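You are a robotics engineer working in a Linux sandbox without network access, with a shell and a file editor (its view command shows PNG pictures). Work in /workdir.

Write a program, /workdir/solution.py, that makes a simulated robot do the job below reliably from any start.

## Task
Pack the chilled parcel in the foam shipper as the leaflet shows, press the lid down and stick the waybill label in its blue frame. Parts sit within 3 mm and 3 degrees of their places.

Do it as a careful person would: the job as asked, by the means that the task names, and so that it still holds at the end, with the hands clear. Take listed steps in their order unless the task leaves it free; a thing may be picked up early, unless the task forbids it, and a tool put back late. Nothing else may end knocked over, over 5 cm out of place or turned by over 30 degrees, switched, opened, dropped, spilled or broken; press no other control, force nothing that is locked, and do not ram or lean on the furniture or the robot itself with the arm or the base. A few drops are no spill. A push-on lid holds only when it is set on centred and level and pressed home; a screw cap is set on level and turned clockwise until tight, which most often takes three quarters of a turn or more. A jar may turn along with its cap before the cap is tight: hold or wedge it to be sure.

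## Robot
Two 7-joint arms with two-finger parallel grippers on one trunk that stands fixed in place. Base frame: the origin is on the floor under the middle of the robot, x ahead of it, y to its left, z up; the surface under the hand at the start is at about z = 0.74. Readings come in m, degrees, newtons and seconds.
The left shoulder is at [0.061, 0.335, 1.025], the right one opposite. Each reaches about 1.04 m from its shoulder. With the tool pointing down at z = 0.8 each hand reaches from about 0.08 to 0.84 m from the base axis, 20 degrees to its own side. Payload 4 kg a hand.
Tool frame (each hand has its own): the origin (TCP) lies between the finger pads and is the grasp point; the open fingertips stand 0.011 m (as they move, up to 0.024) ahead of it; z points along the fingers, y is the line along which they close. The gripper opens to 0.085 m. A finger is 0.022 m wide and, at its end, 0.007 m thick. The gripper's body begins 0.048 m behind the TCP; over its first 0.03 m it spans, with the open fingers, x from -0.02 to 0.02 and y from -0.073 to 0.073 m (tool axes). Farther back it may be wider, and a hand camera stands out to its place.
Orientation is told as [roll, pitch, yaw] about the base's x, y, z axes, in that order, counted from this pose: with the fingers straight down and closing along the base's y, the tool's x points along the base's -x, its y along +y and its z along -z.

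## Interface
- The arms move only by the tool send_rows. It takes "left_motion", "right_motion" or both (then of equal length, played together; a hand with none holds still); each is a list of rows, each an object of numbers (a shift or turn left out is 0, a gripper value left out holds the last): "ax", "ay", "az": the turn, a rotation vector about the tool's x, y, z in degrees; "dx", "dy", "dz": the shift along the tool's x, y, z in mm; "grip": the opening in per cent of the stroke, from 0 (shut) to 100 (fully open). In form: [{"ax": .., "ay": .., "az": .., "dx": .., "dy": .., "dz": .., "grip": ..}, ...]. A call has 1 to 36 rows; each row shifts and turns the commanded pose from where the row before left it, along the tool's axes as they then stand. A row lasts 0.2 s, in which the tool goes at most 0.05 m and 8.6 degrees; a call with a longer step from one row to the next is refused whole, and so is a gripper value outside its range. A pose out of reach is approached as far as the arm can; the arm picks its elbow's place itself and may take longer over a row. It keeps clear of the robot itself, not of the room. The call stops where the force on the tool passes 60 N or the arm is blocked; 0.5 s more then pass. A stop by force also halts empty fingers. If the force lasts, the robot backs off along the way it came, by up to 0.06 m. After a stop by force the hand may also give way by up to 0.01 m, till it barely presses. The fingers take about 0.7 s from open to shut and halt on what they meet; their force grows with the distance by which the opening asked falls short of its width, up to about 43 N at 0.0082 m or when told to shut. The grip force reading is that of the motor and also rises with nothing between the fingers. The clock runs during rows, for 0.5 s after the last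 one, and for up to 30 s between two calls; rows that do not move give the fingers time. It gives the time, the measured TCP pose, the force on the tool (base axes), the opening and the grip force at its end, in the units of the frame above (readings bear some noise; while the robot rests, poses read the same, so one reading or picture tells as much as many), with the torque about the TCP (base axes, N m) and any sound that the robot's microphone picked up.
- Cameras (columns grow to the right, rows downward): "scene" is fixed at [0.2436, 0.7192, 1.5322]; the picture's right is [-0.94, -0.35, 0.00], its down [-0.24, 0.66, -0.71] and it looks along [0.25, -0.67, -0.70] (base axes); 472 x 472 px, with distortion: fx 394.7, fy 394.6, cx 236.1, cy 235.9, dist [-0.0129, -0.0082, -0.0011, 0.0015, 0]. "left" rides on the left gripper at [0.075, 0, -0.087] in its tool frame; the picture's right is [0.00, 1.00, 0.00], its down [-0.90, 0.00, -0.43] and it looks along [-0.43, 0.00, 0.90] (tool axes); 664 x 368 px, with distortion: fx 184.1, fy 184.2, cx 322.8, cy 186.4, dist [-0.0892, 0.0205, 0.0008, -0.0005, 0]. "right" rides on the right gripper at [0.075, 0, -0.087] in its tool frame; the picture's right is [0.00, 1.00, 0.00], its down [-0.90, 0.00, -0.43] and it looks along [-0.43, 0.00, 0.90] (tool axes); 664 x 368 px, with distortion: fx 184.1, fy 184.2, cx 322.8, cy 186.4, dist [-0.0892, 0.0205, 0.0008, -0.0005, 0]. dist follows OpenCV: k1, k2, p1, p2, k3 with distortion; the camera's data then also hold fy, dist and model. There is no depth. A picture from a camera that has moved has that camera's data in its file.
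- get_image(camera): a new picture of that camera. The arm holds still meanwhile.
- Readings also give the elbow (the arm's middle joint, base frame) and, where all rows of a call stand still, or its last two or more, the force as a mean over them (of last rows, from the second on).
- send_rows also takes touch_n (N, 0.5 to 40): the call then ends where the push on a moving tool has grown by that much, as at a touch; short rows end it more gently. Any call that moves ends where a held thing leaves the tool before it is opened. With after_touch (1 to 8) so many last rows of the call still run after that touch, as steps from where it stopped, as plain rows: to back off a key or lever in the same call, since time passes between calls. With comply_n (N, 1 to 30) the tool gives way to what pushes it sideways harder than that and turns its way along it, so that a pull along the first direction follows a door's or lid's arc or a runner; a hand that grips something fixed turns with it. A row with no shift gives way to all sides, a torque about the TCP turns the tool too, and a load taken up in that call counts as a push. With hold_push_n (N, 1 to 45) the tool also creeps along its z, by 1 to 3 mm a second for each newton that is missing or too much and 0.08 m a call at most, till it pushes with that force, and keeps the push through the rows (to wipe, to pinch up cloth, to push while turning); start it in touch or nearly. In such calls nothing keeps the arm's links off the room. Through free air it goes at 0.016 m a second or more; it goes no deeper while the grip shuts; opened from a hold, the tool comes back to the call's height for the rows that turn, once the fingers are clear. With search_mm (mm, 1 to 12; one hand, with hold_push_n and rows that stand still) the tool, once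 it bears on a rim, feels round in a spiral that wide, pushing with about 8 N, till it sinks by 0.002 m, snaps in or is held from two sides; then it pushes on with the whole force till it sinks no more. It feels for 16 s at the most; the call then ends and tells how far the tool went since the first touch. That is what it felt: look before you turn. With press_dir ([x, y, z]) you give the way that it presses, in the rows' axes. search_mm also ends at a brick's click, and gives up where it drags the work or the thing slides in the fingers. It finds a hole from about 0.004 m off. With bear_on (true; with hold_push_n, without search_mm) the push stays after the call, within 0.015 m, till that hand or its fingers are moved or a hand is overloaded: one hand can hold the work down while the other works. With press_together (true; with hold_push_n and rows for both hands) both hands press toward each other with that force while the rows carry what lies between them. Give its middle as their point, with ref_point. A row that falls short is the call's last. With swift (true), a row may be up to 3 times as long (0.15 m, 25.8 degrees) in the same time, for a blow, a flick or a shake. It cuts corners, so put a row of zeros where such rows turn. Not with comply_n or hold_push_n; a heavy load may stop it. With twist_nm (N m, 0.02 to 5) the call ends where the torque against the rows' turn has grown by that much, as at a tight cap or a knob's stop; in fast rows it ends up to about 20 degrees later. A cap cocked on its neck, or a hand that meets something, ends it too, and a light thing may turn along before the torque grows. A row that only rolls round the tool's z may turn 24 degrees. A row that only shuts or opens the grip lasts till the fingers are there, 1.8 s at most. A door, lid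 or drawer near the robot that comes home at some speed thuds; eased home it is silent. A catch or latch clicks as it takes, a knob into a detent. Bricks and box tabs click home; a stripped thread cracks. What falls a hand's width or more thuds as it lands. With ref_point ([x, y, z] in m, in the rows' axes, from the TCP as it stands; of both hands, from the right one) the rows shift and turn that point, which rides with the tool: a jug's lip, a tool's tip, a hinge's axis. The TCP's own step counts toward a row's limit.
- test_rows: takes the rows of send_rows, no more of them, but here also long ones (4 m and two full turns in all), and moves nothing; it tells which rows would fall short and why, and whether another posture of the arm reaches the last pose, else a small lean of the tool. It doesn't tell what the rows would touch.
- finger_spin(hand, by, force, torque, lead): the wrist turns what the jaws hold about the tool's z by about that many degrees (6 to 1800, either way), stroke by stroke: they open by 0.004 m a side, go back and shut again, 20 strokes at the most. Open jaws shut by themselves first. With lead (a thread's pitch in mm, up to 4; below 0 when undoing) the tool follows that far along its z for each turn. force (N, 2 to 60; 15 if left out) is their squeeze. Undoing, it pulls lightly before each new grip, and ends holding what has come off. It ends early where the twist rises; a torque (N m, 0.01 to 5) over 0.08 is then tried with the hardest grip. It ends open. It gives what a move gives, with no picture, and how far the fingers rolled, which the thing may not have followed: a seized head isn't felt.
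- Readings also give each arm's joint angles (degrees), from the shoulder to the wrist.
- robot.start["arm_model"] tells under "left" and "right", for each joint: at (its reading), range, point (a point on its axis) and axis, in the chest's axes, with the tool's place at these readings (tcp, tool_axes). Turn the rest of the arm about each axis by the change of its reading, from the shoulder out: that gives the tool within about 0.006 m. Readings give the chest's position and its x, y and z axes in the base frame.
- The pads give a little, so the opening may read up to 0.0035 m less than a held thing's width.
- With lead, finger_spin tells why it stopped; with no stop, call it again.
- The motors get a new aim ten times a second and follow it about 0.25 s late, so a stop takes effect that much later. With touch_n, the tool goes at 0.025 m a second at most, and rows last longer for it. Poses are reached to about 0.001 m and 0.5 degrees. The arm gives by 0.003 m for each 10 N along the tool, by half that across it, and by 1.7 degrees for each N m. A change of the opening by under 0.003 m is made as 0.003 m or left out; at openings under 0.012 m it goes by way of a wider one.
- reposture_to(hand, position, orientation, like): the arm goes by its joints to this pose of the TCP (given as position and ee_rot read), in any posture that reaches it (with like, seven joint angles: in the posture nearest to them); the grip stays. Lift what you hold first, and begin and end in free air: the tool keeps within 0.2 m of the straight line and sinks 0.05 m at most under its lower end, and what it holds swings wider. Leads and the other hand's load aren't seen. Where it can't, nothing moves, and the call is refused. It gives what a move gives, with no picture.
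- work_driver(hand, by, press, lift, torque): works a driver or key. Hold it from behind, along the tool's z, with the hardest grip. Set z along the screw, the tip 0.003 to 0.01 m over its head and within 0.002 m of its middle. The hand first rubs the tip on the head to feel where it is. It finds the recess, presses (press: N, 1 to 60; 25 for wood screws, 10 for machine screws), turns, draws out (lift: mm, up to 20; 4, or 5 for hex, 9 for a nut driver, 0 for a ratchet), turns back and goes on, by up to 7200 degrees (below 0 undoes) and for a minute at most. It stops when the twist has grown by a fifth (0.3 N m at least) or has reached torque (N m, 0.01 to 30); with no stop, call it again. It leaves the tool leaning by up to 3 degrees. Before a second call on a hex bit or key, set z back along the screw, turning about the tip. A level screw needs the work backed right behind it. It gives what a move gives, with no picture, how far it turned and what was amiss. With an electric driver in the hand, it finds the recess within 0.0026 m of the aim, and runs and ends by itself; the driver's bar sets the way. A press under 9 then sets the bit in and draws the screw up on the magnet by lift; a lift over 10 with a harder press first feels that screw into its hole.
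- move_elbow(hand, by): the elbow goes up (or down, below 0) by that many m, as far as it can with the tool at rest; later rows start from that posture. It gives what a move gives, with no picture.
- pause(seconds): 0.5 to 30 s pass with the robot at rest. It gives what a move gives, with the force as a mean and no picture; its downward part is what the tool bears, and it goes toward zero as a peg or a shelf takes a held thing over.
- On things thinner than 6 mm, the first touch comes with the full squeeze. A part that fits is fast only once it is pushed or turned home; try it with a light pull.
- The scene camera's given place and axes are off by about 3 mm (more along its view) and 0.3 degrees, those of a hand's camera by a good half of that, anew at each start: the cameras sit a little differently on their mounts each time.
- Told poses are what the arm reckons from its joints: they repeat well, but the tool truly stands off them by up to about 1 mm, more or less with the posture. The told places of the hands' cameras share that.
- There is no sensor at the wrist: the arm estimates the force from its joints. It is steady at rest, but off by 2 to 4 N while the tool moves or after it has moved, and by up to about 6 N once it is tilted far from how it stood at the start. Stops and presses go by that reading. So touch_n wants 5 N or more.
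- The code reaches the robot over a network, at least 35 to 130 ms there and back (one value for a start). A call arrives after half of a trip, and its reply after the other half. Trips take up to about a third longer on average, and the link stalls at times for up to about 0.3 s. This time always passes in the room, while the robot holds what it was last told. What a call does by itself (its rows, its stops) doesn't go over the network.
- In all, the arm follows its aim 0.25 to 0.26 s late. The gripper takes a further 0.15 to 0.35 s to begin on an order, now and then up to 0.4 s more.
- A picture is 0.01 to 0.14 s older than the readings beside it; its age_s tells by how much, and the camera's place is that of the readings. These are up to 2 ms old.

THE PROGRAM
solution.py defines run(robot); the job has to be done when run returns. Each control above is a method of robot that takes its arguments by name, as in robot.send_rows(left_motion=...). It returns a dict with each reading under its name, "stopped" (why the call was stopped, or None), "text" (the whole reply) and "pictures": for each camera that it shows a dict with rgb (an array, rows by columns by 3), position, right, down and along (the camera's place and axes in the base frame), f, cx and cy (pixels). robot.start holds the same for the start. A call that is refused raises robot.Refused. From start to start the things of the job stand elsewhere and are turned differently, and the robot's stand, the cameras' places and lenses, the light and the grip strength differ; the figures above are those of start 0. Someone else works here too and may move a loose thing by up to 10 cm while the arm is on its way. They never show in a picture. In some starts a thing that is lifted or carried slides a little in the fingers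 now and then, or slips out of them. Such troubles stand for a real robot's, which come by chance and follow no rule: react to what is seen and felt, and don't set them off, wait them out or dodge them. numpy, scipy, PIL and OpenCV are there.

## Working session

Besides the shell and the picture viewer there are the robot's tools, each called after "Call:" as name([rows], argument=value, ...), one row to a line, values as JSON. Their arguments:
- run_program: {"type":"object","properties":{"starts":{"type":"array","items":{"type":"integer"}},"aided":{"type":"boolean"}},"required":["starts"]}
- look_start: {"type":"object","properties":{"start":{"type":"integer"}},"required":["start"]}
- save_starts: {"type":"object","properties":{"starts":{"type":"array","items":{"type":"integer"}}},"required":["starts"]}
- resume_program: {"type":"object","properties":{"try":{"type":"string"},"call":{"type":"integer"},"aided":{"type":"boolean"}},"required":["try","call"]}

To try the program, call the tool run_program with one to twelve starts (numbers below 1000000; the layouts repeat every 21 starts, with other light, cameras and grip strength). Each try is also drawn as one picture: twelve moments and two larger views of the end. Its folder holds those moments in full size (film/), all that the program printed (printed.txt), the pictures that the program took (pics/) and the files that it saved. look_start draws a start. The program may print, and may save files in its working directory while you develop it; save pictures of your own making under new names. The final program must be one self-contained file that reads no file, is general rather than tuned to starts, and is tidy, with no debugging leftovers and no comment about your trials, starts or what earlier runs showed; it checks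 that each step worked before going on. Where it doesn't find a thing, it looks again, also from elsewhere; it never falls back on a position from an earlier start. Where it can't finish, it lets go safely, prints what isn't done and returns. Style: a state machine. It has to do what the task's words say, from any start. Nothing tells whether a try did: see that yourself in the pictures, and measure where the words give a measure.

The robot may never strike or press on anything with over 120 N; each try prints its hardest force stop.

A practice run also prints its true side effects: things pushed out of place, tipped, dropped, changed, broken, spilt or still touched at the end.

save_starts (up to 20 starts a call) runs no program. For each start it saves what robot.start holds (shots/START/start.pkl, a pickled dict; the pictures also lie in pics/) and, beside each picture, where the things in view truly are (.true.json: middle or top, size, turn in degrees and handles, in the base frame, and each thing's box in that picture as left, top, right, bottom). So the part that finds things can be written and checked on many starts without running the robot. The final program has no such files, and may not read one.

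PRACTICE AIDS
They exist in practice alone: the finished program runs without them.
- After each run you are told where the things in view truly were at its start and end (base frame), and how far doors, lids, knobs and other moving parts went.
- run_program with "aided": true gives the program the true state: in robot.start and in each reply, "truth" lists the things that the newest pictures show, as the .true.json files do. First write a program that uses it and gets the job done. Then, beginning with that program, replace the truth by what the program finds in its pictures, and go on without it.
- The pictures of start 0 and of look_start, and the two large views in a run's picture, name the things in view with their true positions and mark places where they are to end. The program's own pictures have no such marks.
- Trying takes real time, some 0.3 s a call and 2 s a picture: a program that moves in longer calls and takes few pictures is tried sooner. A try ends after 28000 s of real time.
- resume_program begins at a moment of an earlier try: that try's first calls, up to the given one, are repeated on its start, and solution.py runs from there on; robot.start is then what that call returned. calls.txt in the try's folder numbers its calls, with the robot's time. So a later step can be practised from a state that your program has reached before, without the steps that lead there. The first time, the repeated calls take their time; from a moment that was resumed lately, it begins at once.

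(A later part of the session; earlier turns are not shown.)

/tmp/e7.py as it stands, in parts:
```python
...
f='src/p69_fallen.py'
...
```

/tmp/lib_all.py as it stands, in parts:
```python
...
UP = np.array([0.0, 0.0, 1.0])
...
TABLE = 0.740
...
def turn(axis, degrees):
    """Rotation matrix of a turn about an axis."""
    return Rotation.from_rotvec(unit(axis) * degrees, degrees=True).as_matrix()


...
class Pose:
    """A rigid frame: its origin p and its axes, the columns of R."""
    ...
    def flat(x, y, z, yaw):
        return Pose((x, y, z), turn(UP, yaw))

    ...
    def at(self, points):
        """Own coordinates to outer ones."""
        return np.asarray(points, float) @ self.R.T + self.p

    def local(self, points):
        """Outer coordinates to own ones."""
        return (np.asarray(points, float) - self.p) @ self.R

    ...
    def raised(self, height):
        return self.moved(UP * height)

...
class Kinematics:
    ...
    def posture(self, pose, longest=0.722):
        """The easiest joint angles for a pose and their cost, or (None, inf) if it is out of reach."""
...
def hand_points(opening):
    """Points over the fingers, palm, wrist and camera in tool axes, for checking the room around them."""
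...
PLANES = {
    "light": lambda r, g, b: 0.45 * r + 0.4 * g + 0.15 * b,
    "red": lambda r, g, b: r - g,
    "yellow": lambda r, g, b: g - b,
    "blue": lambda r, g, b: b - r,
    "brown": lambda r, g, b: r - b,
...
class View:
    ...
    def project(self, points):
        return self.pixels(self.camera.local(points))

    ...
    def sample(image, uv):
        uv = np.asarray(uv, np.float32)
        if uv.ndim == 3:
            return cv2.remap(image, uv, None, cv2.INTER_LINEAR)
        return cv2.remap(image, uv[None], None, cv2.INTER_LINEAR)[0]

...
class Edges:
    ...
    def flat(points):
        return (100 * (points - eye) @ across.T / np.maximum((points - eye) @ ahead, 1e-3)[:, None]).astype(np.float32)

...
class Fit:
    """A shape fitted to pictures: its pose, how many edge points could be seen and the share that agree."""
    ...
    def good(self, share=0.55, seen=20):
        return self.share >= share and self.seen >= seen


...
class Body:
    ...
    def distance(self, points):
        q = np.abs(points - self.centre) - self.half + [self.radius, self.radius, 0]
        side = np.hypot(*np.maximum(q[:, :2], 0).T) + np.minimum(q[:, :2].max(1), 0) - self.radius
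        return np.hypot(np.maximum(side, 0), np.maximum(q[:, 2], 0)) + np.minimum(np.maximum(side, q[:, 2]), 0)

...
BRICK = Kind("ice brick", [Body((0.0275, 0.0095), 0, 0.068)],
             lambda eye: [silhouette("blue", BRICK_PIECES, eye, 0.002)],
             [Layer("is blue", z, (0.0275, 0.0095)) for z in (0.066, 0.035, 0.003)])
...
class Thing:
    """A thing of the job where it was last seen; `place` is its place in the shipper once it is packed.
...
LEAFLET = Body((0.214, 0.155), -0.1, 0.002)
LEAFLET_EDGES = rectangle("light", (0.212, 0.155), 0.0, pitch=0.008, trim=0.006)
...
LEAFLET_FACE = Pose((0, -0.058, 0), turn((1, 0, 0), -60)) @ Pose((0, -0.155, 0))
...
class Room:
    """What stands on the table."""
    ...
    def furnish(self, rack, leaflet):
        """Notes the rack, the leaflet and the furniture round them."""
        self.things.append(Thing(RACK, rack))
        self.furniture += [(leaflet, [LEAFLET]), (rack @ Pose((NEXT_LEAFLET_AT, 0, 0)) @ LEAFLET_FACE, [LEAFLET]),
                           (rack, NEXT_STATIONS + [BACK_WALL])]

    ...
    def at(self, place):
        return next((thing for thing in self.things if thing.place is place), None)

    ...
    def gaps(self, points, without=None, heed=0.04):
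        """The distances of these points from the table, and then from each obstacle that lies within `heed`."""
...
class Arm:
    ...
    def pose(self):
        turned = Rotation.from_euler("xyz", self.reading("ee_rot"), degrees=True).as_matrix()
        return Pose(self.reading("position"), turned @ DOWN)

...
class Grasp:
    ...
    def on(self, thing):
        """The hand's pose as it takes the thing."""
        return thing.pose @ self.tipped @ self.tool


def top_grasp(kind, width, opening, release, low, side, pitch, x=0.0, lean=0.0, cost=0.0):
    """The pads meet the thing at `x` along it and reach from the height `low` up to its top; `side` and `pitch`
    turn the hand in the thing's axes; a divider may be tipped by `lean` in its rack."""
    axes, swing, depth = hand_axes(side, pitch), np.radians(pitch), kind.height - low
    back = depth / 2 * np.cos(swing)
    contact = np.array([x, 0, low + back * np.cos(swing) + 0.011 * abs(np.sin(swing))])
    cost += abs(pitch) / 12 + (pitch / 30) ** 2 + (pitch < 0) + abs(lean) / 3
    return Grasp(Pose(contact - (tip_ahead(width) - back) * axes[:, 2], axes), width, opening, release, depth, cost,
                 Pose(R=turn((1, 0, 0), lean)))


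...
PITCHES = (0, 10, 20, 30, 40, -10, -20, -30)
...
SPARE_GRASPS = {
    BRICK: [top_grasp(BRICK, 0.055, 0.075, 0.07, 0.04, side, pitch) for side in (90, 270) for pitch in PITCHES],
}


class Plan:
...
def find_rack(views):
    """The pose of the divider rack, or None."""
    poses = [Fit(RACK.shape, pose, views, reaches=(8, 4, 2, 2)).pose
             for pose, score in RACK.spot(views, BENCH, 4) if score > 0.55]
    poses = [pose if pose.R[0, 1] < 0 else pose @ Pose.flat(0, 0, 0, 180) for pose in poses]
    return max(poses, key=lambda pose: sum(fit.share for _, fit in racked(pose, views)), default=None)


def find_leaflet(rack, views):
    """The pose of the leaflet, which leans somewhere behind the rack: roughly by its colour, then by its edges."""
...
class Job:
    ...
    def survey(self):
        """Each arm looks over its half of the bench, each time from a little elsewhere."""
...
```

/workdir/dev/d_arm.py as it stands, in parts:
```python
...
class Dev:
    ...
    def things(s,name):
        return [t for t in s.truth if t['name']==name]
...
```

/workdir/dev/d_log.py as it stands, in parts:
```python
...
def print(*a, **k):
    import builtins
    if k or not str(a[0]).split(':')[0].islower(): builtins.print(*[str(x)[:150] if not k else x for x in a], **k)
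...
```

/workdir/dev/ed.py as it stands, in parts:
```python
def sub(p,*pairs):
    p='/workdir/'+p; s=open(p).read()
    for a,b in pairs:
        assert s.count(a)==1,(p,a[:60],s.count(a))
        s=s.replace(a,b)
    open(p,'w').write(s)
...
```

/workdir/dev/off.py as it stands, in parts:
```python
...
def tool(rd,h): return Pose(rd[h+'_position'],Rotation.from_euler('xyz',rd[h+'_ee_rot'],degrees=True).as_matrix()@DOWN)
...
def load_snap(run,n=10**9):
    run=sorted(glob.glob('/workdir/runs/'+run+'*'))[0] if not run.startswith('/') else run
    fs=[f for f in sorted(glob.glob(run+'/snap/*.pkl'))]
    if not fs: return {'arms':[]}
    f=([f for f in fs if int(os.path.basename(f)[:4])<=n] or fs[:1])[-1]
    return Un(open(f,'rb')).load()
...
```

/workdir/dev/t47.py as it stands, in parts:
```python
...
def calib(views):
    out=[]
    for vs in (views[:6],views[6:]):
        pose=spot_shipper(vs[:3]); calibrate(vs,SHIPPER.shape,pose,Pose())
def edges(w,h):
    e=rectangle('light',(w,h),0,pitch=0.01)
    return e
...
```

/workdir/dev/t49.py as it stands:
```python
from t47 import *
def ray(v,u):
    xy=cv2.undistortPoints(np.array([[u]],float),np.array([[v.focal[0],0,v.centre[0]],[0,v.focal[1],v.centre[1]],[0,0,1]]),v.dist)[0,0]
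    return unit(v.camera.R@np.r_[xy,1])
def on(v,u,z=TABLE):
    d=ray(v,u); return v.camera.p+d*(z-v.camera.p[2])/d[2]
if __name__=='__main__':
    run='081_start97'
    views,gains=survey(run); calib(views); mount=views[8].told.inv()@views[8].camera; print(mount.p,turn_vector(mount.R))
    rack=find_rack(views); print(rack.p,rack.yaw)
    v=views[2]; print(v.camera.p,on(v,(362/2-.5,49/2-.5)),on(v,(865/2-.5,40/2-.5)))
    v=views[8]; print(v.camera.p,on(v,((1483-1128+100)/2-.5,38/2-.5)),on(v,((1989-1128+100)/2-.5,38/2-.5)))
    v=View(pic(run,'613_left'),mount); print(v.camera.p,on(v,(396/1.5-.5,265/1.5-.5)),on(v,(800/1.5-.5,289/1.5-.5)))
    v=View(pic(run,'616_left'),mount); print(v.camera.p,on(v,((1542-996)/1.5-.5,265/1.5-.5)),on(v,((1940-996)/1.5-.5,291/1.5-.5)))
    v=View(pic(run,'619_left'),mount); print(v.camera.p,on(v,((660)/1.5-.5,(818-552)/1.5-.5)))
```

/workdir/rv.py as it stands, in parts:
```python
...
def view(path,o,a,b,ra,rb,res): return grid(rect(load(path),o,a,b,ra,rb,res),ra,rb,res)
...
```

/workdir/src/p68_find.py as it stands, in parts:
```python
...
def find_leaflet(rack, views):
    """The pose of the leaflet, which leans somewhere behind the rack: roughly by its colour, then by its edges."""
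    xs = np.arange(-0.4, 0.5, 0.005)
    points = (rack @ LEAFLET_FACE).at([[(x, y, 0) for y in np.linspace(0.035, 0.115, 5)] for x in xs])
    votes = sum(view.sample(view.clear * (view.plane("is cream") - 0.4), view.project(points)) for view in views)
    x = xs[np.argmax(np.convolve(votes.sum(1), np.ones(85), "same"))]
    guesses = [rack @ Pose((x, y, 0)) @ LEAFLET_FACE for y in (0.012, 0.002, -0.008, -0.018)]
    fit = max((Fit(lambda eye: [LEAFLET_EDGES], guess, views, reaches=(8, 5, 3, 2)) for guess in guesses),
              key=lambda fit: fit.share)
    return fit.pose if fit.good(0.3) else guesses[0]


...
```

```bash
cd /workdir/dev && cat > t53.py <<'E'
from t50 import *
base=load_snap('072_start76',100); arms=base['arms']; arm=[a for a in arms if a.hand=='left'][0]
run='081_start97'
views,gains=survey(run); calib(views); rack=find_rack(views); leaf=find_leaflet(rack,views)
room=Room(); room.furnish(rack,leaf)
th=Thing(BRICK,Pose.flat(0.87,0.249,TABLE,10)); room.things.append(th)
print(leaf.at((0.212,0.155,0)))
for lean in (0,6,-6):
  for op,x in ((0.036,0),(0.031,-0.015),(0.029,-0.019)):
    s=''
    for pitch in (20,30,40,50,60):
        g=top_grasp(BRICK,0.019,op,0.026,0.0495,0,pitch,x,lean); tool=g.on(th); P=hand_points(op)
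        d=LEAFLET.distance(leaf.local(tool.at(P)))
        s+=' | %d: gap %5.1f at %s min %5.1f post %.0f'%(pitch,1000*d.min(),(1000*P[d.argmin()]).round().astype(int),1000*room.gaps(tool.at(P),th).min(),arm.kinematics.posture(tool,0.727)[1])
    print(lean,op,x,s)
E
python3 t53.py; grep -n "^def free_shifts" -B2 -A75 ../src/p69_fallen.py | head -120
```

```text
[0.7837 0.1997 0.74  ]
0 0.036 0  | 20: gap -10.7 at [ 20  57 -50] min -10.7 post 1 | 30: gap  -7.0 at [ 20  53 -38] min  -7.0 post 0 | 40: gap  -8.2 at [ 20  53 -38] min  -8.2 post 0 | 50: gap  -6.5 at [  0  48 -27] min  -6.5 post 0 | 60: gap  -7.2 at [-20  48 -27] min  -7.2 post 0
0 0.031 -0.015  | 20: gap  -5.7 at [ 20  51 -38] min  -5.7 post 0 | 30: gap  -3.4 at [ 20  51 -38] min  -3.4 post 0 | 40: gap  -2.9 at [ 20  46 -26] min  -2.9 post 0 | 50: gap   0.0 at [  0  41 -22] min   0.0 post 0 | 60: gap   1.6 at [-18  41 -22] min   1.6 post 0
0 0.029 -0.019  | 20: gap  -5.6 at [ 20  50 -38] min  -5.6 post 0 | 30: gap  -1.1 at [ 20  44 -26] min  -1.1 post 0 | 40: gap  -2.3 at [ 20  44 -26] min  -2.3 post 0 | 50: gap   1.0 at [ 18  40 -22] min   1.0 post 0 | 60: gap   2.4 at [-16  35 -17] min   2.4 post 0
6 0.036 0  | 20: gap -22.1 at [ 20  57 -50] min -22.1 post 2 | 30: gap -19.0 at [ 20  53 -38] min -19.0 post 0 | 40: gap -15.1 at [  0  48 -27] min -15.1 post 0 | 50: gap -15.1 at [ 20  48 -27] min -15.1 post 0 | 60: gap -11.2 at [ 20  48 -27] min -11.2 post 0
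6 0.031 -0.015  | 20: gap -17.1 at [ 20  51 -38] min -17.1 post 1 | 30: gap -12.4 at [ 20  46 -26] min -12.4 post 0 | 40: gap -10.0 at [ 20  46 -26] min -10.0 post 0 | 50: gap  -6.9 at [ 18  41 -22] min  -6.9 post 0 | 60: gap  -4.9 at [ 16  36 -17] min  -4.9 post 0
6 0.029 -0.019  | 20: gap -13.6 at [ 20  50 -38] min -13.6 post 1 | 30: gap -12.1 at [ 20  44 -26] min -12.1 post 0 | 40: gap  -8.2 at [ 18  40 -22] min  -8.2 post 0 | 50: gap  -3.9 at [  0  35 -17] min  -3.9 post 0 | 60: gap  -2.3 at [ 16  35 -17] min  -2.3 post 0
-6 0.036 0  | 20: gap  -1.0 at [ 20  62 -62] min  -1.0 post 1 | 30: gap   1.0 at [ 20  57 -50] min   1.0 post 0 | 40: gap   0.8 at [-20  48 -27] min   0.8 post 0 | 50: gap  -0.6 at [-20  48 -27] min  -0.6 post 0 | 60: gap  -1.9 at [-20  48 -27] min  -1.9 post 0
-6 0.031 -0.015  | 20: gap   2.2 at [ 20  56 -50] min   2.2 post 0 | 30: gap   5.2 at [ 20  51 -38] min   5.2 post 0 | 40: gap   6.5 at [  0  46 -26] min   6.5 post 0 | 50: gap   7.6 at [-18  41 -22] min   7.6 post 0 | 60: gap   5.7 at [-18  41 -22] min   5.7 post 0
-6 0.029 -0.019  | 20: gap   4.6 at [ 20  55 -50] min   4.6 post 0 | 30: gap   6.7 at [ 20  50 -38] min   6.7 post 0 | 40: gap   9.0 at [ 20  44 -26] min   9.0 post 0 | 50: gap  10.4 at [ 20  44 -26] min  10.4 post 0 | 60: gap   8.7 at [-18  40 -22] min   8.7 post 0
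268-
269-
270:def free_shifts(room, thing):
271-    """The level shifts by which a fallen part can be slid, each with a cost that is low where it can be pinched."""
272-    look, middle = LOOKS[thing.kind], thing.middle()
273-    points = thing.pose.at(look.points[::3] + look.middle)
274-    least = min(room.gaps(points, thing).min(), 0) - 0.002
275-    ends = middle + np.outer(SIDES, thing.pose.R[:, 0]) * max(thing.kind.size - 0.03, 0)
276-    ends[:, 2] = TABLE + 0.01
277-    hands = [grasp.on(thing).at(hand_points(grasp.opening)) for grasp in pinches(thing)]
278-    hands = [hand for hand in hands if TABLE < hand[:, 2].min()]
279-    hands = hands[::len(hands) // 60 + 1]
280-    for side in [*range(0, 360, 15), *(end + off for end in (0, 180) for off in (-7, -3, 3, 7))]:
281-        for shift in np.outer(np.arange(0.01, 0.2, 0.01), heading(thing.pose.yaw + side)):
282-            if room.gaps(points + shift, thing).min() < least:
283-                break
284-            free = max(room.gaps(end[None] + shift, thing, 0.07)[1:].min() for end in ends)
285-            fitting = sum(room.gaps(hand + shift, thing, 0.004)[1:].min() > 0.003 for hand in hands)
286-            remote = max(abs(middle[0] + shift[0] - 0.52) - 0.18, 0)
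287-            yield 30 * np.linalg.norm(shift) - 400 * free + 40 / (1 + fitting / 3) + 200 * remote, shift
288-
289-
290-def drag_spots(room, thing):
291-    """Where the fingertips can slide a fallen part from, each spot with its cost and the way that it demands:
292-    on the part's top or, better, on the table or rack behind one of a divider's edges."""
293-    look, kind = LOOKS[thing.kind], thing.kind
294-    tops = thing.pose.at(look.points + look.middle)[unit(look.normals) @ thing.pose.R[2] > 0.7]
295-    tops = sorted(((40 + 150 * np.hypot(*(top - thing.middle())[:2]), top, 0 * UP) for top in tops), key=first)
296-    yield from tops[::len(tops) // 8 + 1]
297-    along = unit(thing.pose.R[:, 0] * [1, 1, 0])
298-    across, half = np.cross(UP, along), np.abs((thing.corners() - thing.middle()) @ np.cross(UP, along)).max()
299-    pushes = [(along, kind.corners[:, 0].max(), across * off) for off in np.linspace(-half, half, 11)]
300-    for side, (way, back, aside) in itertools.product(SIDES, pushes + [(across, half, 0 * UP)]):
301-        spot = thing.middle() + aside - side * (back + 0.018) * way
302-        if kind in DIVIDERS:
303-            yield 150 * np.linalg.norm(aside), np.r_[spot[:2], room.ground(spot)], side * way
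304-
305-
306-def drag_plan(room, arms, thing):
307-    """How to slide a fallen part to where it lies freer: the arm, its first pose and the level shift. Or None."""
308-    shifts, options = sorted(free_shifts(room, thing), key=first), []
309-    for cost, spot, way in drag_spots(room, thing):
310-        ways = [(more, shift + 0.01 * way) for more, shift in shifts if unit(shift) @ way >= 0.98 * way.any()][:40]
311-        for side, pitch in itertools.product(range(0, 360, 30), (0, 7, 25, 45)):
312-            pad = fingertips(spot, hand_axes(thing.pose.yaw + side, pitch))
313-            if not thing.tries(pad) and room.gaps(pad.at(hand_points(0.0)), thing, 0.001).min() > -0.001:
314-                options += [(cost + more + pitch / 8, pad, shift) for more, shift in ways]
315-    plans = []
316-    for cost, pad, shift in sorted(options, key=first):
317-        swept = (pad.at(hand_points(0.0)) + np.linspace(0, shift, 8)[:, None]).reshape(-1, 3)
318-        if room.gaps(swept, thing, 0.001).min() > -0.001:
319-            strains = [max(effort(room, arm, pose, 0.0, thing, -0.001) for pose in (pad, pad.moved(shift)))
320-                       for arm in arms]
321-            plans += [(cost + strain / 2, arm, pad, shift) for strain, arm in zip(strains, arms) if np.isfinite(strain)]
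322-        if len(plans) > 60:
323-            break
324-    return min(plans, key=first)[1:] if plans else None
```

```bash
cd /workdir/dev && cat > t54.py <<'E'
from t50 import *
base=load_snap('072_start76',100); arms=base['arms']; arm=[a for a in arms if a.hand=='left'][0]
run='081_start97'
views,gains=survey(run); calib(views); rack=find_rack(views); leaf=find_leaflet(rack,views)
room=Room(); room.furnish(rack,leaf)
th=Thing(BRICK,Pose.flat(0.87,0.249,TABLE,10)); room.things.append(th)
for lean in (-10,-15,-20):
  for op,x in ((0.034,0),(0.034,-0.015)):
    s=''
    for pitch in (10,20,30,40,50):
        g=top_grasp(BRICK,0.019,op,0.026,0.0495,0,pitch,x,lean); c=0.059*UP; g.tipped.p=c-g.tipped.R@c
        tool=g.on(th); P=hand_points(op)
        d=LEAFLET.distance(leaf.local(tool.at(P)))
        own=min(BRICK.bodies[0].distance(th.pose.local(tool.raised(z).at(P))).min() for z in np.arange(0,0.03,0.002))
        s+=' | %d: gap %5.1f own %4.1f post %.0f'%(pitch,1000*d.min(),1000*own,arm.kinematics.posture(tool,0.727)[1])
    print(lean,op,x,s)
E
python3 t54.py; grep -n "tipped" ../src/*.py
```

```text
-10 0.034 0  | 10: gap   0.7 own  5.8 post inf | 20: gap  -0.5 own  5.8 post 0 | 30: gap  -0.3 own  5.8 post 0 | 40: gap  -0.5 own  5.7 post 0 | 50: gap  -1.1 own  5.7 post 0
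-10 0.034 -0.015  | 10: gap  -0.9 own  5.8 post inf | 20: gap   2.4 own  5.8 post 0 | 30: gap   2.6 own  5.8 post 0 | 40: gap   4.7 own  5.7 post 0 | 50: gap   4.3 own  5.7 post 0
-15 0.034 0  | 10: gap   6.2 own  4.7 post inf | 20: gap   5.3 own  4.7 post 0 | 30: gap   3.2 own  4.7 post 0 | 40: gap   1.8 own  4.7 post 0 | 50: gap   1.1 own  4.6 post 0
-15 0.034 -0.015  | 10: gap   7.1 own  4.7 post inf | 20: gap   7.7 own  4.7 post 0 | 30: gap   7.3 own  4.7 post 0 | 40: gap   8.7 own  4.7 post 1 | 50: gap   6.8 own  4.6 post 0
-20 0.034 0  | 10: gap  11.8 own  3.6 post inf | 20: gap   9.5 own  3.6 post 0 | 30: gap   7.4 own  3.6 post 0 | 40: gap   5.4 own  3.5 post 1 | 50: gap   3.3 own  3.5 post 0
-20 0.034 -0.015  | 10: gap  13.2 own  3.6 post 2 | 20: gap  12.5 own  3.6 post 0 | 30: gap  12.3 own  3.6 post 0 | 40: gap  11.7 own  3.5 post 1 | 50: gap   9.5 own  3.5 post 0
../src/p60_plan.py:26:    `tipped` it square to the pads. They come over it by `depth` at their `opening`, and let go to `release`."""
../src/p60_plan.py:28:    def __init__(self, tool, width, opening, release, depth, cost, tipped):
../src/p60_plan.py:30:        self.depth, self.cost, self.tipped = depth, cost, tipped
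../src/p60_plan.py:34:        return thing.pose @ self.tipped @ self.tool
../src/p60_plan.py:39:    turn the hand in the thing's axes; a divider may be tipped by `lean` in its rack."""
../src/p69_fallen.py:200:            tool, tipped = (tool, askew) if width < 0.01 else (askew @ tool, Pose())
../src/p69_fallen.py:202:            least = round(width + 0.017 + 0.036 * np.sin(np.radians(tipped.tilt)), 3)
../src/p69_fallen.py:204:                yield Grasp(tool, width, opening, width + 0.011, 0.04, cost + more, tipped)
../src/p69_fallen.py:255:    puts = [plan for arm in arms for grasp in GRASPS[thing.kind] if not grasp.tipped.tilt
../src/p70_job.py:221:        if not plan.grasp.tipped.tilt:
../src/p70_job.py:223:        way_out = UP if plan.thing.fallen else (plan.thing.pose @ plan.grasp.tipped).R[:, 2]
```

```bash
cd /workdir/dev && python3 - <<'E'
from ed import *
sub('src/p60_plan.py',
('''def top_grasp(kind, width, opening, release, low, side, pitch, x=0.0, lean=0.0, cost=0.0):
    """The pads meet the thing at `x` along it and reach from the height `low` up to its top; `side` and `pitch`
    turn the hand in the thing's axes; a divider may be tipped by `lean` in its rack."""''',
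'''def top_grasp(kind, width, opening, release, low, side, pitch, x=0.0, lean=0.0, cost=0.0, pivot=0.0):
    """The pads meet the thing at `x` along it and reach from the height `low` up to its top; `side` and `pitch`
    turn the hand in the thing's axes; the fingers may tip the thing by `lean` about the height `pivot`."""'''),
('''                 Pose(R=turn((1, 0, 0), lean)))
''','''                 Pose(pivot * UP, turn((1, 0, 0), lean)) @ Pose(-pivot * UP))
'''),
('''    BRICK: [top_grasp(BRICK, 0.055, 0.075, 0.07, 0.04, side, pitch) for side in (90, 270) for pitch in PITCHES],
''','''    BRICK: [top_grasp(BRICK, 0.055, 0.075, 0.07, 0.04, side, pitch) for side in (90, 270) for pitch in PITCHES]
    + [top_grasp(BRICK, 0.019, 0.036, 0.03, 0.0495, side, pitch, x, lean, pivot=0.059)
       for side in (0, 180) for pitch in (0, 20, 35) for x in (0, -0.015, 0.015) for lean in (-20, 20)],
'''))
E
cat > t55.py <<'E'
from t50 import *
import lib_all
lib_all.PLANES['board']=lambda r,g,b: cv2.morphologyEx(PLANES['light'](r,g,b),cv2.MORPH_CLOSE,np.ones((3,3)))
def fl(rack,views,plane,least):
    E=copy.copy(LEAFLET_EDGES); E.plane=plane; E.least=least
    xs = np.arange(-0.4, 0.5, 0.005)
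    points = (rack @ LEAFLET_FACE).at([[(x, y, 0) for y in np.linspace(0.035, 0.115, 5)] for x in xs])
    votes = sum(view.sample(view.clear * (view.plane("is cream") - 0.4), view.project(points)) for view in views)
    x = xs[np.argmax(np.convolve(votes.sum(1), np.ones(85), "same"))]
    guesses = [rack @ Pose((x, y, 0)) @ LEAFLET_FACE for y in (0.012, 0.002, -0.008, -0.018)]
    return [Fit(lambda eye: [E], guess, views, reaches=(8, 5, 3, 2)) for guess in guesses]
for run in sys.argv[1:]:
    try:
        views,gains=survey(run); calib(views)
    except Exception as e: print(run,'failed'); continue
    rack=find_rack(views); s=''
    if not rack: print(run,'no rack'); continue
    for plane,least in (('light',3),('board',3),('board',8)):
        fs=fl(rack,views,plane,least); f=max(fs,key=lambda f:f.share)
        s+=' | %s %4.1f %s'%((1000*rack.local(f.pose.at((0,0.155,0)))[:2]).round().astype(int),f.pose.yaw-rack.yaw,' '.join('%d:%d'%(-1000*rack.local(g.pose.at((0,0.155,0)))[1],100*g.share) for g in fs))
    print('L%02d'%(int(run.split('start')[1])%21),run[:3],s,flush=True)
E
(python3 t55.py $(cd ../runs; ls -d 081_* 070_*) > /tmp/a.txt &  python3 t55.py $(cd ../runs; ls -d 072_* 080_*) > /tmp/b.txt; wait); sort /tmp/a.txt /tmp/b.txt
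```

```text
L00 070  | [ 50 -58]  0.1 57:58 57:60 57:60 69:41 | [ 50 -58]  0.1 57:56 57:60 57:60 70:35 | [ 50 -58]  0.1 57:58 57:60 57:60 80:19
L00 072  | [ 50 -58]  0.2 55:42 57:55 57:56 69:40 | [ 50 -58]  0.2 57:51 58:54 58:54 74:28 | [ 50 -58]  0.2 57:53 57:54 58:54 78:25
L00 081  | [ 50 -58]  0.2 57:62 57:63 57:62 69:38 | [ 50 -58]  0.2 57:62 57:62 57:62 70:33 | [ 50 -58]  0.2 57:61 57:62 57:61 80:26
L01 072  | [ 52 -67]  0.5 47:12 66:69 66:69 66:68 | [ 52 -67]  0.5 47:13 66:69 66:68 66:68 | [ 52 -67]  0.5 47:12 66:69 66:68 66:68
L01 081  | [ 51 -67]  0.4 40:25 66:65 66:65 66:69 | [ 51 -67]  0.5 40:23 66:64 66:65 66:67 | [ 51 -67]  0.5 40:21 66:64 66:65 66:67
L02 072  | [ 43 -63]  0.6 40:20 63:59 63:59 76:42 | [ 43 -63]  0.6 40:19 63:53 63:53 76:40 | [ 43 -63]  0.6 40:15 63:52 63:51 73:23
L02 081  | [ 42 -63]  0.6 39:18 63:56 63:56 75:47 | [ 42 -64]  0.6 39:16 63:53 63:53 76:39 | [ 42 -63]  0.6 42:13 63:52 63:52 78:26
L03 080  | [ 59 -57]  2.2 45:25 56:58 57:57 71:36 | [ 59 -57]  2.2 45:24 56:53 57:52 72:24 | [ 60 -57]  2.1 45:22 56:53 56:55 73:14
L03 081  | [ 60 -56]  2.1 47:21 56:52 56:49 75:19 | [ 60 -56]  2.1 45:22 56:51 56:50 75:20 | [ 60 -56]  2.1 53:48 56:52 56:51 67:21
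L04 070  | [111 -55] -0.1 48:24 54:53 60:25 79:35 | [111 -55] -0.2 48:18 54:51 60:25 82:28 | [111 -55] -0.2 48:16 54:50 59:20 85:18
L04 080  | [111 -54] -0.1 47:23 54:50 63:31 81:33 | [112 -54] -0.2 47:19 54:49 62:27 83:32 | [112 -54] -0.2 47:17 54:48 59:22 83:23
L05 070  | [ 66 -64] -1.5 41:34 63:57 63:57 68:48 | [ 66 -64] -1.5 41:33 63:54 63:54 68:46 | [ 66 -64] -1.5 41:29 63:54 63:54 68:45
L05 080  | [ 67 -64] -0.7 40:30 64:46 65:41 70:31 | [ 67 -66] -1.1 40:26 64:42 65:42 70:26 | [ 67 -64] -0.7 40:23 64:39 65:39 66:35
L06 070  | [ 73 -50] -0.6 50:46 50:46 62:41 76:21 | [ 73 -51] -0.6 50:45 50:45 62:40 80:13 | [ 73 -51] -0.6 50:41 50:41 62:29 82:11
L06 080  | [ 74 -51] -1.2 51:42 51:41 63:30 76:15 | [ 73 -51] -1.1 51:38 51:37 63:29 82:16 | [ 73 -51] -1.1 51:36 51:36 59:21 84:17
L07 070  | [ 53 -53]  1.2 44:23 53:63 58:36 66:24 | [ 53 -53]  1.2 45:20 53:63 59:30 68:20 | [ 53 -53]  1.2 45:20 53:62 56:36 68:14
L07 080  | [ 52 -53]  1.3 49:25 52:57 59:35 67:24 | [ 52 -53]  1.3 51:36 52:56 61:26 68:24 | [ 52 -53]  1.3 52:52 52:55 56:34 69:17
L08 070  | [ 48 -50] -1.4 50:59 50:59 59:25 81:41 | [ 48 -50] -1.3 50:56 50:54 60:17 81:33 | [ 48 -50] -1.4 50:51 50:51 52:36 81:26
L08 080  | [ 47 -51] -1.6 50:62 50:62 60:29 75:31 | [ 47 -51] -1.6 51:59 51:59 60:24 75:29 | [ 47 -51] -1.6 51:54 51:54 51:52 77:20
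L09 070  | [ 36 -52]  1.4 51:56 51:55 58:48 76:43 | [ 36 -52]  1.4 51:55 51:55 59:37 75:36 | [ 36 -52]  1.4 51:55 51:55 51:55 75:23
L09 080  | [ 37 -54]  0.8 47:25 54:60 56:45 78:39 | [ 37 -54]  0.8 47:25 54:60 56:44 75:27 | [ 37 -54]  0.8 47:22 54:60 54:60 78:26
L10 070  | [ 51 -57]  2.3 47:13 56:50 60:38 68:32 | [ 51 -57]  2.3 47:13 56:50 61:33 69:31 | [ 51 -57]  2.3 48:13 56:48 57:43 70:22
L10 080  | [ 50 -57]  2.3 46:16 57:59 60:43 67:35 | [ 50 -57]  2.3 47:16 57:56 65:40 69:31 | [ 50 -57]  2.3 47:14 57:56 57:56 71:27
L11 072  | [ 50 -58]  0.1 49:17 57:55 58:54 69:48 | [ 50 -58]  0.0 41:18 58:53 58:53 70:29 | [ 50 -58]  0.1 58:51 58:52 58:52 75:24
L11 080  | [ 49 -58] -0.0 57:60 57:60 57:60 72:25 | [ 50 -58] -0.1 57:62 57:62 57:62 71:22 | [ 49 -58] -0.1 57:59 57:59 57:58 76:24
L12 070  | [ 20 -58] -0.4 50:22 57:53 57:53 74:32 | [ 20 -58] -0.4 51:22 57:52 57:52 73:26 | [ 19 -58] -0.4 57:52 57:51 57:51 75:15
L12 072  | [ 18 -59] -0.3 52:25 58:39 58:39 75:34 | [ 18 -59] -0.3 53:23 58:38 58:38 75:31 | [ 18 -59] -0.3 55:31 58:38 58:38 75:17
L12 080  | [ 20 -56] -0.7 56:56 56:54 58:51 71:40 | [ 20 -57] -0.6 56:55 56:53 58:50 71:27 | [ 20 -57] -0.7 56:55 56:53 58:51 71:20
L13 070  | [ 58 -48]  0.7 48:51 48:50 59:33 75:28 | [ 58 -49]  0.8 48:50 48:49 59:27 75:23 | [ 58 -49]  0.8 48:49 48:47 54:25 73:16
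L13 072  | [ 57 -48]  0.5 48:61 48:61 58:33 77:45 | [ 57 -48]  0.6 48:61 48:61 59:29 77:39 | [ 57 -48]  0.6 48:61 48:61 59:18 77:27
L13 081  | [ 57 -48]  0.6 48:64 48:64 58:33 76:44 | [ 57 -48]  0.6 48:62 48:62 58:31 76:38 | [ 57 -48]  0.6 48:61 48:61 57:21 76:28
L14 072  | [143 -65]  0.1 42:27 65:48 65:46 65:40 | [143 -66] -0.3 43:27 65:46 65:41 65:41 | [143 -66] -0.3 43:25 65:45 65:40 65:40
L14 081  | [143 -65] -0.2 44:25 64:55 64:54 65:54 | [143 -65] -0.4 44:26 65:56 65:54 65:54 | [144 -66] -0.6 44:25 65:54 65:54 65:54
L15 072  | [ 45 -64]  0.6 40:22 63:73 63:73 73:40 | [ 45 -64]  0.6 40:21 63:69 63:70 71:37 | [ 45 -64]  0.6 54:19 63:69 63:69 64:64
L15 081  | [ 44 -64]  0.7 40:21 63:58 63:64 74:53 | [ 44 -64]  0.8 40:18 61:35 63:61 73:44 | [ 44 -64]  0.8 40:11 61:35 63:61 64:58
L16 070  | [ 30 -50]  0.6 50:56 50:56 59:34 76:26 | [ 30 -50]  0.6 50:54 50:54 59:34 76:27 | [ 30 -50]  0.6 50:54 50:54 57:26 76:22
L16 072  | [ 31 -50]  0.5 50:58 50:58 57:42 77:41 | [ 31 -51]  0.5 50:57 50:57 59:31 77:30 | [ 31 -51]  0.5 50:55 50:55 56:28 77:23
L16 081  | [ 31 -50]  0.5 49:60 49:60 59:32 77:37 | [ 31 -50]  0.5 49:57 49:57 59:32 77:32 | [ 31 -50]  0.6 49:56 49:56 56:32 77:21
L17 072  | [ 20 -54] -0.9 53:55 53:55 61:39 76:35 | [ 20 -54] -0.9 53:52 53:52 62:32 77:32 | [ 20 -54] -0.9 53:52 53:51 61:24 81:25
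L17 081  | [ 19 -53] -0.8 53:54 53:54 61:36 76:33 | [ 19 -53] -0.8 53:51 53:51 62:30 77:31 | [ 19 -53] -0.8 53:51 53:51 60:25 77:14
L18 072  | [111 -58] -0.8 51:24 58:66 58:66 72:25 | [111 -58] -0.9 51:22 58:65 58:65 71:23 | [111 -58] -0.8 51:23 58:64 58:64 61:33
L18 081  | [112 -58] -0.5 49:21 58:71 58:71 69:29 | [112 -58] -0.5 49:18 58:71 58:71 70:24 | [112 -58] -0.5 50:22 58:71 58:71 58:70
L19 070  | [-14 -59] -0.3 52:33 58:45 58:45 74:34 | [-14 -59] -0.3 52:35 58:40 58:41 74:27 | [-14 -59] -0.3 52:32 58:37 58:37 75:24
L19 072  | [-10 -53] -1.6 52:41 52:41 59:30 75:30 | [-10 -53] -1.6 52:41 52:42 59:27 76:30 | [-10 -53] -1.5 52:40 52:40 59:24 76:24
L19 081  | [-11 -53] -1.4 53:41 53:41 60:33 77:29 | [-11 -53] -1.4 53:43 53:43 60:34 77:21 | [-11 -53] -1.4 53:42 53:43 60:31 78:27
L20 081  | [ 31 -61]  0.5 51:50 51:50 61:50 79:45 | [ 30 -52]  1.4 51:50 51:49 61:48 79:32 | [ 30 -52]  1.4 52:49 51:49 61:30 79:25
```

```bash
cd /workdir/dev && python3 - <<'E'
from ed import *
sub('src/p68_find.py',
('''    """The pose of the leaflet, which leans somewhere behind the rack: roughly by its colour, then by its edges."""
''','''    """The pose of the leaflet, which leans somewhere behind the rack: roughly by its colour, then by its edges.
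    In doubt it is the nearer one, which leaves the hands less room."""
'''),
('''              key=lambda fit: fit.share)
    return fit.pose if fit.good(0.3)''','''              key=lambda fit: fit.share + 5 * rack.local(fit.pose.p)[1])
    return fit.pose if fit.good(0.3)'''))
E
(python3 t52.py 081_start97 081_start20 070_start63 070_start67 070_start68 070_start69 070_start70 > /tmp/a.txt & python3 t52.py 070_start71 070_start72 070_start73 072_start74 072_start75 072_start76 072_start85 > /tmp/b.txt; wait); cat /tmp/a.txt /tmp/b.txt; cd ..; ./mk.sh
```

```text
081_start97 [ 57.3 -48.    0. ] yaw 0.6 share 0.64 0.1s  | long  gap 15 pitch 12 x 2 cost 3 | STAGE ice b gap 12 pitch 20 x 20 cost 9
081_start20 [ 30.  -51.9   0. ] yaw 1.4 share 0.50 0.1s 
070_start63 [ 50.4 -57.9   0. ] yaw 0.1 share 0.61 0.1s  | long  gap 22 pitch 12 x 2 cost 3 | STAGE ice b gap 21 pitch 30 x -0 cost 4
070_start67 [111.1 -54.6   0. ] yaw -0.1 share 0.54 0.1s  | long  gap 19 pitch 12 x -2 cost 3
070_start68 [ 66.4 -63.9   0. ] yaw -1.5 share 0.57 0.1s  | long  gap 26 pitch 12 x 2 cost 4
070_start69 [ 72.7 -50.5   0. ] yaw -0.6 share 0.46 0.1s  | long  gap 16 pitch 12 x 2 cost 4
070_start70 [ 52.9 -53.3   0. ] yaw 1.2 share 0.63 0.1s  | long  gap 18 pitch 12 x 2 cost 2
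070_start71 [ 47.8 -50.1   0. ] yaw -1.4 share 0.59 0.1s  | long  gap 12 pitch 0 x 0 cost 1
070_start72 [ 36.2 -51.5   0. ] yaw 1.4 share 0.56 0.1s  | long  gap 18 pitch 12 x 2 cost 4 | ice b gap 3 pitch 40 x -11 cost 14
070_start73 [ 51.1 -56.6   0. ] yaw 2.3 share 0.51 0.1s  | long  gap 23 pitch 12 x 2 cost 3 | STAGE ice b gap 17 pitch 20 x -5 cost 9
072_start74 [ 50.2 -58.    0. ] yaw 0.1 share 0.55 0.1s  | long  gap 22 pitch 12 x 2 cost 3
072_start75 [ 18.4 -58.7   0. ] yaw -0.3 share 0.40 0.1s  | long  gap 22 pitch 12 x -2 cost 3
072_start76 [ 57.2 -48.1   0. ] yaw 0.5 share 0.62 0.1s  | long  gap 14 pitch 12 x 2 cost 3 | STAGE ice b gap 12 pitch 20 x 20 cost 9
072_start85 [ 51.8 -66.5   0. ] yaw 0.5 share 0.69 0.1s  | long  gap 29 pitch 12 x -2 cost 3 | ice b gap 13 pitch 30 x -8 cost 13
```

Call:
run_program(starts=[97,76,72,73,63], aided=true)

```text
start 97: the program ran to its end; ended at 666 s after 450 calls; force stops 0; side effects: none; picture: runs/082_start97/film.png
truly, at the start (base frame, m): foam shipper middle [0.579, -0.067, 0.771], turned 85.0 degrees; long divider middle [0.763, -0.07, 0.767], turned -90.0 degrees; short divider middle [0.725, -0.07, 0.767], turned -90.0 degrees; short divider middle [0.687, -0.07, 0.767], turned -90.0 degrees; chilli sauce bottle middle [0.427, -0.178, 0.779], turned 118.0 degrees; honey bottle middle [0.295, -0.296, 0.779], turned 106.0 degrees; chilli sauce bottle middle [0.524, -0.349, 0.779], turned 13.0 degrees; chilli sauce bottle middle [0.603, -0.365, 0.779], turned 15.0 degrees; honey bottle middle [0.375, -0.505, 0.779], turned -151.0 degrees; chilli sauce bottle middle [0.619, -0.274, 0.779], turned -178.0 degrees; ice brick middle [0.759, 0.308, 0.774], turned -58.0 degrees; ice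 brick middle [0.87, 0.249, 0.774], turned 100.0 degrees; ice brick middle [0.683, 0.326, 0.774], turned -80.0 degrees; ice brick middle [0.596, 0.335, 0.774], turned -22.0 degrees; foam lid middle [0.573, 0.197, 0.777], turned 1.0 degrees; waybill label middle [0.723, -0.392, 0.815], turned -91.0 degrees
truly, at the end (base frame, m): foam shipper middle [0.581, -0.065, 0.771], turned 85.0 degrees; foam lid middle [0.582, -0.065, 0.831], turned -95.0 degrees; waybill label middle [0.582, -0.066, 0.85], turned -5.0 degrees; code plate middle [0.475, 0.57, 0.763], turned -90.0 degrees; post cap middle [0.355, 0.539, 0.747], turned -90.0 degrees; post cap middle [0.355, 0.595, 0.747], turned -90.0 degrees; shelf divider middle [0.59, 0.542, 0.768], turned -90.0 degrees; print head middle [0.555, -0.6, 0.765], turned -90.0 degrees; platen roller middle [0.495, -0.62, 0.755], turned -90.0 degrees; shelf divider middle [0.59, 0.582, 0.768], turned -90.0 degrees; post cap middle [0.355, 0.651, 0.747], turned -90.0 degrees; code plate middle [0.475, 0.674, 0.763], turned -90.0 degrees; shelf divider middle [0.59, 0.622, 0.768], turned -90.0 degrees; roll cover middle [0.66, -0.595, 0.785], turned -90.0 degrees; shelf divider middle [0.59, 0.662, 0.768], turned -90.0 degrees; shelf divider middle [0.59, 0.702, 0.768], turned -90.0 degrees
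The parcel is packed, shut and labelled.

start 76: the program ran to its end; ended at 629 s after 413 calls; force stops 0; side effects: none; picture: runs/082_start76/film.png
truly, at the start (base frame, m): foam shipper middle [0.579, -0.067, 0.771], turned 85.0 degrees; long divider middle [0.763, -0.07, 0.767], turned -90.0 degrees; short divider middle [0.725, -0.07, 0.767], turned -90.0 degrees; short divider middle [0.687, -0.07, 0.767], turned -90.0 degrees; chilli sauce bottle middle [0.427, -0.178, 0.779], turned 118.0 degrees; honey bottle middle [0.295, -0.296, 0.779], turned 106.0 degrees; chilli sauce bottle middle [0.524, -0.349, 0.779], turned 13.0 degrees; chilli sauce bottle middle [0.603, -0.365, 0.779], turned 15.0 degrees; honey bottle middle [0.375, -0.505, 0.779], turned -151.0 degrees; chilli sauce bottle middle [0.619, -0.274, 0.779], turned -178.0 degrees; ice brick middle [0.759, 0.308, 0.774], turned -58.0 degrees; ice brick middle [0.87, 0.249, 0.774], turned 100.0 degrees; ice brick middle [0.683, 0.326, 0.774], turned -80.0 degrees; ice brick middle [0.596, 0.335, 0.774], turned -22.0 degrees; foam lid middle [0.573, 0.197, 0.777], turned 1.0 degrees; waybill label middle [0.723, -0.392, 0.815], turned -91.0 degrees
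truly, at the end (base frame, m): foam shipper middle [0.584, -0.065, 0.771], turned 85.0 degrees; foam lid middle [0.585, -0.065, 0.831], turned -95.0 degrees; waybill label middle [0.585, -0.069, 0.85], turned -5.0 degrees; code plate middle [0.475, 0.57, 0.763], turned -90.0 degrees; post cap middle [0.355, 0.539, 0.747], turned -90.0 degrees; post cap middle [0.355, 0.595, 0.747], turned -90.0 degrees; shelf divider middle [0.59, 0.542, 0.768], turned -90.0 degrees; print head middle [0.555, -0.6, 0.765], turned -90.0 degrees; platen roller middle [0.495, -0.62, 0.755], turned -90.0 degrees; shelf divider middle [0.59, 0.582, 0.768], turned -90.0 degrees; code plate middle [0.475, 0.674, 0.763], turned -90.0 degrees; shelf divider middle [0.59, 0.622, 0.768], turned -90.0 degrees; roll cover middle [0.66, -0.595, 0.785], turned -90.0 degrees; shelf divider middle [0.59, 0.662, 0.768], turned -90.0 degrees; shelf divider middle [0.59, 0.702, 0.768], turned -90.0 degrees; label feeder middle [0.741, -0.392, 0.777], turned -91.0 degrees
Not done: waybill label not in place (1 of 1)

start 72: the program ran to its end; ended at 1151 s after 784 calls; force stops 0; side effects: none; picture: runs/082_start72/film.png
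truly, at the start (base frame, m): foam shipper middle [0.397, -0.002, 0.771], turned 4.0 degrees; long divider middle [0.763, -0.02, 0.767], turned -90.0 degrees; short divider middle [0.725, -0.02, 0.767], turned -90.0 degrees; short divider middle [0.687, -0.02, 0.767], turned -90.0 degrees; chilli sauce bottle middle [0.34, -0.158, 0.779], turned 86.0 degrees; honey bottle middle [0.607, -0.15, 0.779], turned -146.0 degrees; chilli sauce bottle middle [0.609, -0.4, 0.779], turned -125.0 degrees; chilli sauce bottle middle [0.46, -0.381, 0.779], turned -177.0 degrees; honey bottle middle [0.512, -0.234, 0.779], turned 153.0 degrees; chilli sauce bottle middle [0.459, -0.143, 0.779], turned -68.0 degrees; ice brick middle [0.385, 0.226, 0.774], turned 61.0 degrees; ice brick middle [0.713, 0.382, 0.774], turned -1.0 degrees; ice brick middle [0.646, 0.362, 0.774], turned -121.0 degrees; ice brick middle [0.848, 0.337, 0.774], turned -26.0 degrees; foam lid middle [0.603, 0.227, 0.777], turned -8.0 degrees; waybill label middle [0.731, -0.292, 0.815], turned -89.0 degrees
truly, at the end (base frame, m): foam shipper middle [0.311, 0.023, 0.771], turned 6.0 degrees; long divider middle [0.312, 0.023, 0.777], turned -174.0 degrees; short divider middle [0.342, 0.026, 0.777], turned -84.0 degrees; short divider middle [0.282, 0.02, 0.777], turned -85.0 degrees; chilli sauce bottle middle [0.252, 0.048, 0.794], turned 150.0 degrees; honey bottle middle [0.318, -0.008, 0.794], turned -82.0 degrees; chilli sauce bottle middle [0.37, 0.06, 0.794], turned -29.0 degrees; chilli sauce bottle middle [0.378, -0.004, 0.794], turned -147.0 degrees; honey bottle middle [0.31, 0.054, 0.794], turned -142.0 degrees; chilli sauce bottle middle [0.256, -0.012, 0.794], turned -62.0 degrees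; ice brick middle [0.209, -0.02, 0.789], turned 7.0 degrees; ice brick middle [0.421, 0.004, 0.789], turned 6.0 degrees; ice brick middle [0.202, 0.041, 0.789], turned -174.0 degrees; ice brick middle [0.414, 0.064, 0.789], turned -174.0 degrees; foam lid middle [0.31, 0.013, 0.835], turned 8.0 degrees; waybill label middle [0.213, 0.059, 0.87], turned 87.0 degrees
Not done: lid not in place (1 of 1); lid not pressed down

start 73: the program ran to its end; ended at 664 s after 442 calls; force stops 0; side effects: none; picture: runs/082_start73/film.png
truly, at the start (base frame, m): foam shipper middle [0.421, -0.077, 0.771], turned 6.0 degrees; long divider middle [0.763, -0.07, 0.767], turned -90.0 degrees; short divider middle [0.725, -0.07, 0.767], turned -90.0 degrees; short divider middle [0.687, -0.07, 0.767], turned -90.0 degrees; chilli sauce bottle middle [0.604, -0.312, 0.779], turned 128.0 degrees; honey bottle middle [0.357, -0.409, 0.779], turned 121.0 degrees; chilli sauce bottle middle [0.427, -0.305, 0.779], turned 159.0 degrees; chilli sauce bottle middle [0.733, -0.433, 0.779], turned 6.0 degrees; honey bottle middle [0.553, -0.475, 0.779], turned -26.0 degrees; chilli sauce bottle middle [0.623, -0.088, 0.779], turned 74.0 degrees; ice brick middle [0.731, 0.309, 0.774], turned -114.0 degrees; ice brick middle [0.405, 0.085, 0.774], turned -119.0 degrees; ice brick middle [0.884, 0.272, 0.774], turned -55.0 degrees; ice brick middle [0.542, 0.303, 0.774], turned -142.0 degrees; foam lid middle [0.622, 0.157, 0.777], turned 4.0 degrees; waybill label middle [0.74, -0.308, 0.815], turned -92.0 degrees
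truly, at the end (base frame, m): foam shipper middle [0.423, -0.076, 0.771], turned 7.0 degrees; foam lid middle [0.424, -0.076, 0.831], turned 7.0 degrees; waybill label middle [0.424, -0.076, 0.85], turned 96.0 degrees; code plate middle [0.475, 0.57, 0.763], turned -90.0 degrees; post cap middle [0.355, 0.539, 0.747], turned -90.0 degrees; post cap middle [0.355, 0.595, 0.747], turned -90.0 degrees; shelf divider middle [0.59, 0.542, 0.768], turned -90.0 degrees; print head middle [0.555, -0.6, 0.765], turned -90.0 degrees; platen roller middle [0.495, -0.62, 0.755], turned -90.0 degrees; shelf divider middle [0.59, 0.582, 0.768], turned -90.0 degrees; post cap middle [0.355, 0.651, 0.747], turned -90.0 degrees; code plate middle [0.475, 0.674, 0.763], turned -90.0 degrees; shelf divider middle [0.59, 0.622, 0.768], turned -90.0 degrees; roll cover middle [0.66, -0.595, 0.785], turned -90.0 degrees; shelf divider middle [0.59, 0.662, 0.768], turned -90.0 degrees; shelf divider middle [0.59, 0.702, 0.768], turned -90.0 degrees
The parcel is packed, shut and labelled.

start 63: the program ran to its end; ended at 721 s after 490 calls; force stops 0; side effects: none; picture: runs/082_start63/film.png
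truly, at the start (base frame, m): foam shipper middle [0.571, -0.093, 0.771], turned -91.0 degrees; long divider middle [0.763, -0.07, 0.767], turned -90.0 degrees; short divider middle [0.725, -0.07, 0.767], turned -90.0 degrees; short divider middle [0.687, -0.07, 0.767], turned -90.0 degrees; chilli sauce bottle middle [0.387, -0.196, 0.779], turned 24.0 degrees; honey bottle middle [0.439, -0.113, 0.779], turned 86.0 degrees; chilli sauce bottle middle [0.592, -0.333, 0.779], turned -156.0 degrees; chilli sauce bottle middle [0.525, -0.458, 0.779], turned -10.0 degrees; honey bottle middle [0.638, -0.455, 0.779], turned 58.0 degrees; chilli sauce bottle middle [0.37, -0.36, 0.779], turned 145.0 degrees; ice brick middle [0.799, 0.25, 0.774], turned 16.0 degrees; ice brick middle [0.568, 0.326, 0.774], turned -56.0 degrees; ice brick middle [0.423, 0.388, 0.774], turned -174.0 degrees; ice brick middle [0.88, 0.264, 0.774], turned 146.0 degrees; foam lid middle [0.575, 0.169, 0.777], turned -1.0 degrees; waybill label middle [0.731, -0.323, 0.815], turned -104.0 degrees
truly, at the end (base frame, m): foam shipper middle [0.576, -0.091, 0.771], turned -90.0 degrees; foam lid middle [0.577, -0.092, 0.831], turned -90.0 degrees; waybill label middle [0.577, -0.093, 0.85], turned 0.0 degrees; code plate middle [0.475, 0.57, 0.763], turned -90.0 degrees; post cap middle [0.355, 0.539, 0.747], turned -90.0 degrees; post cap middle [0.355, 0.595, 0.747], turned -90.0 degrees; shelf divider middle [0.59, 0.542, 0.768], turned -90.0 degrees; print head middle [0.555, -0.6, 0.765], turned -90.0 degrees; platen roller middle [0.494, -0.62, 0.755], turned -90.0 degrees; shelf divider middle [0.59, 0.582, 0.768], turned -90.0 degrees; post cap middle [0.355, 0.651, 0.747],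 turned -90.0 degrees; code plate middle [0.475, 0.674, 0.763], turned -90.0 degrees; shelf divider middle [0.59, 0.622, 0.768], turned -90.0 degrees; roll cover middle [0.66, -0.595, 0.785], turned -90.0 degrees; shelf divider middle [0.59, 0.662, 0.768], turned -90.0 degrees; shelf divider middle [0.59, 0.702, 0.768], turned -90.0 degrees
The parcel is packed, shut and labelled.
```

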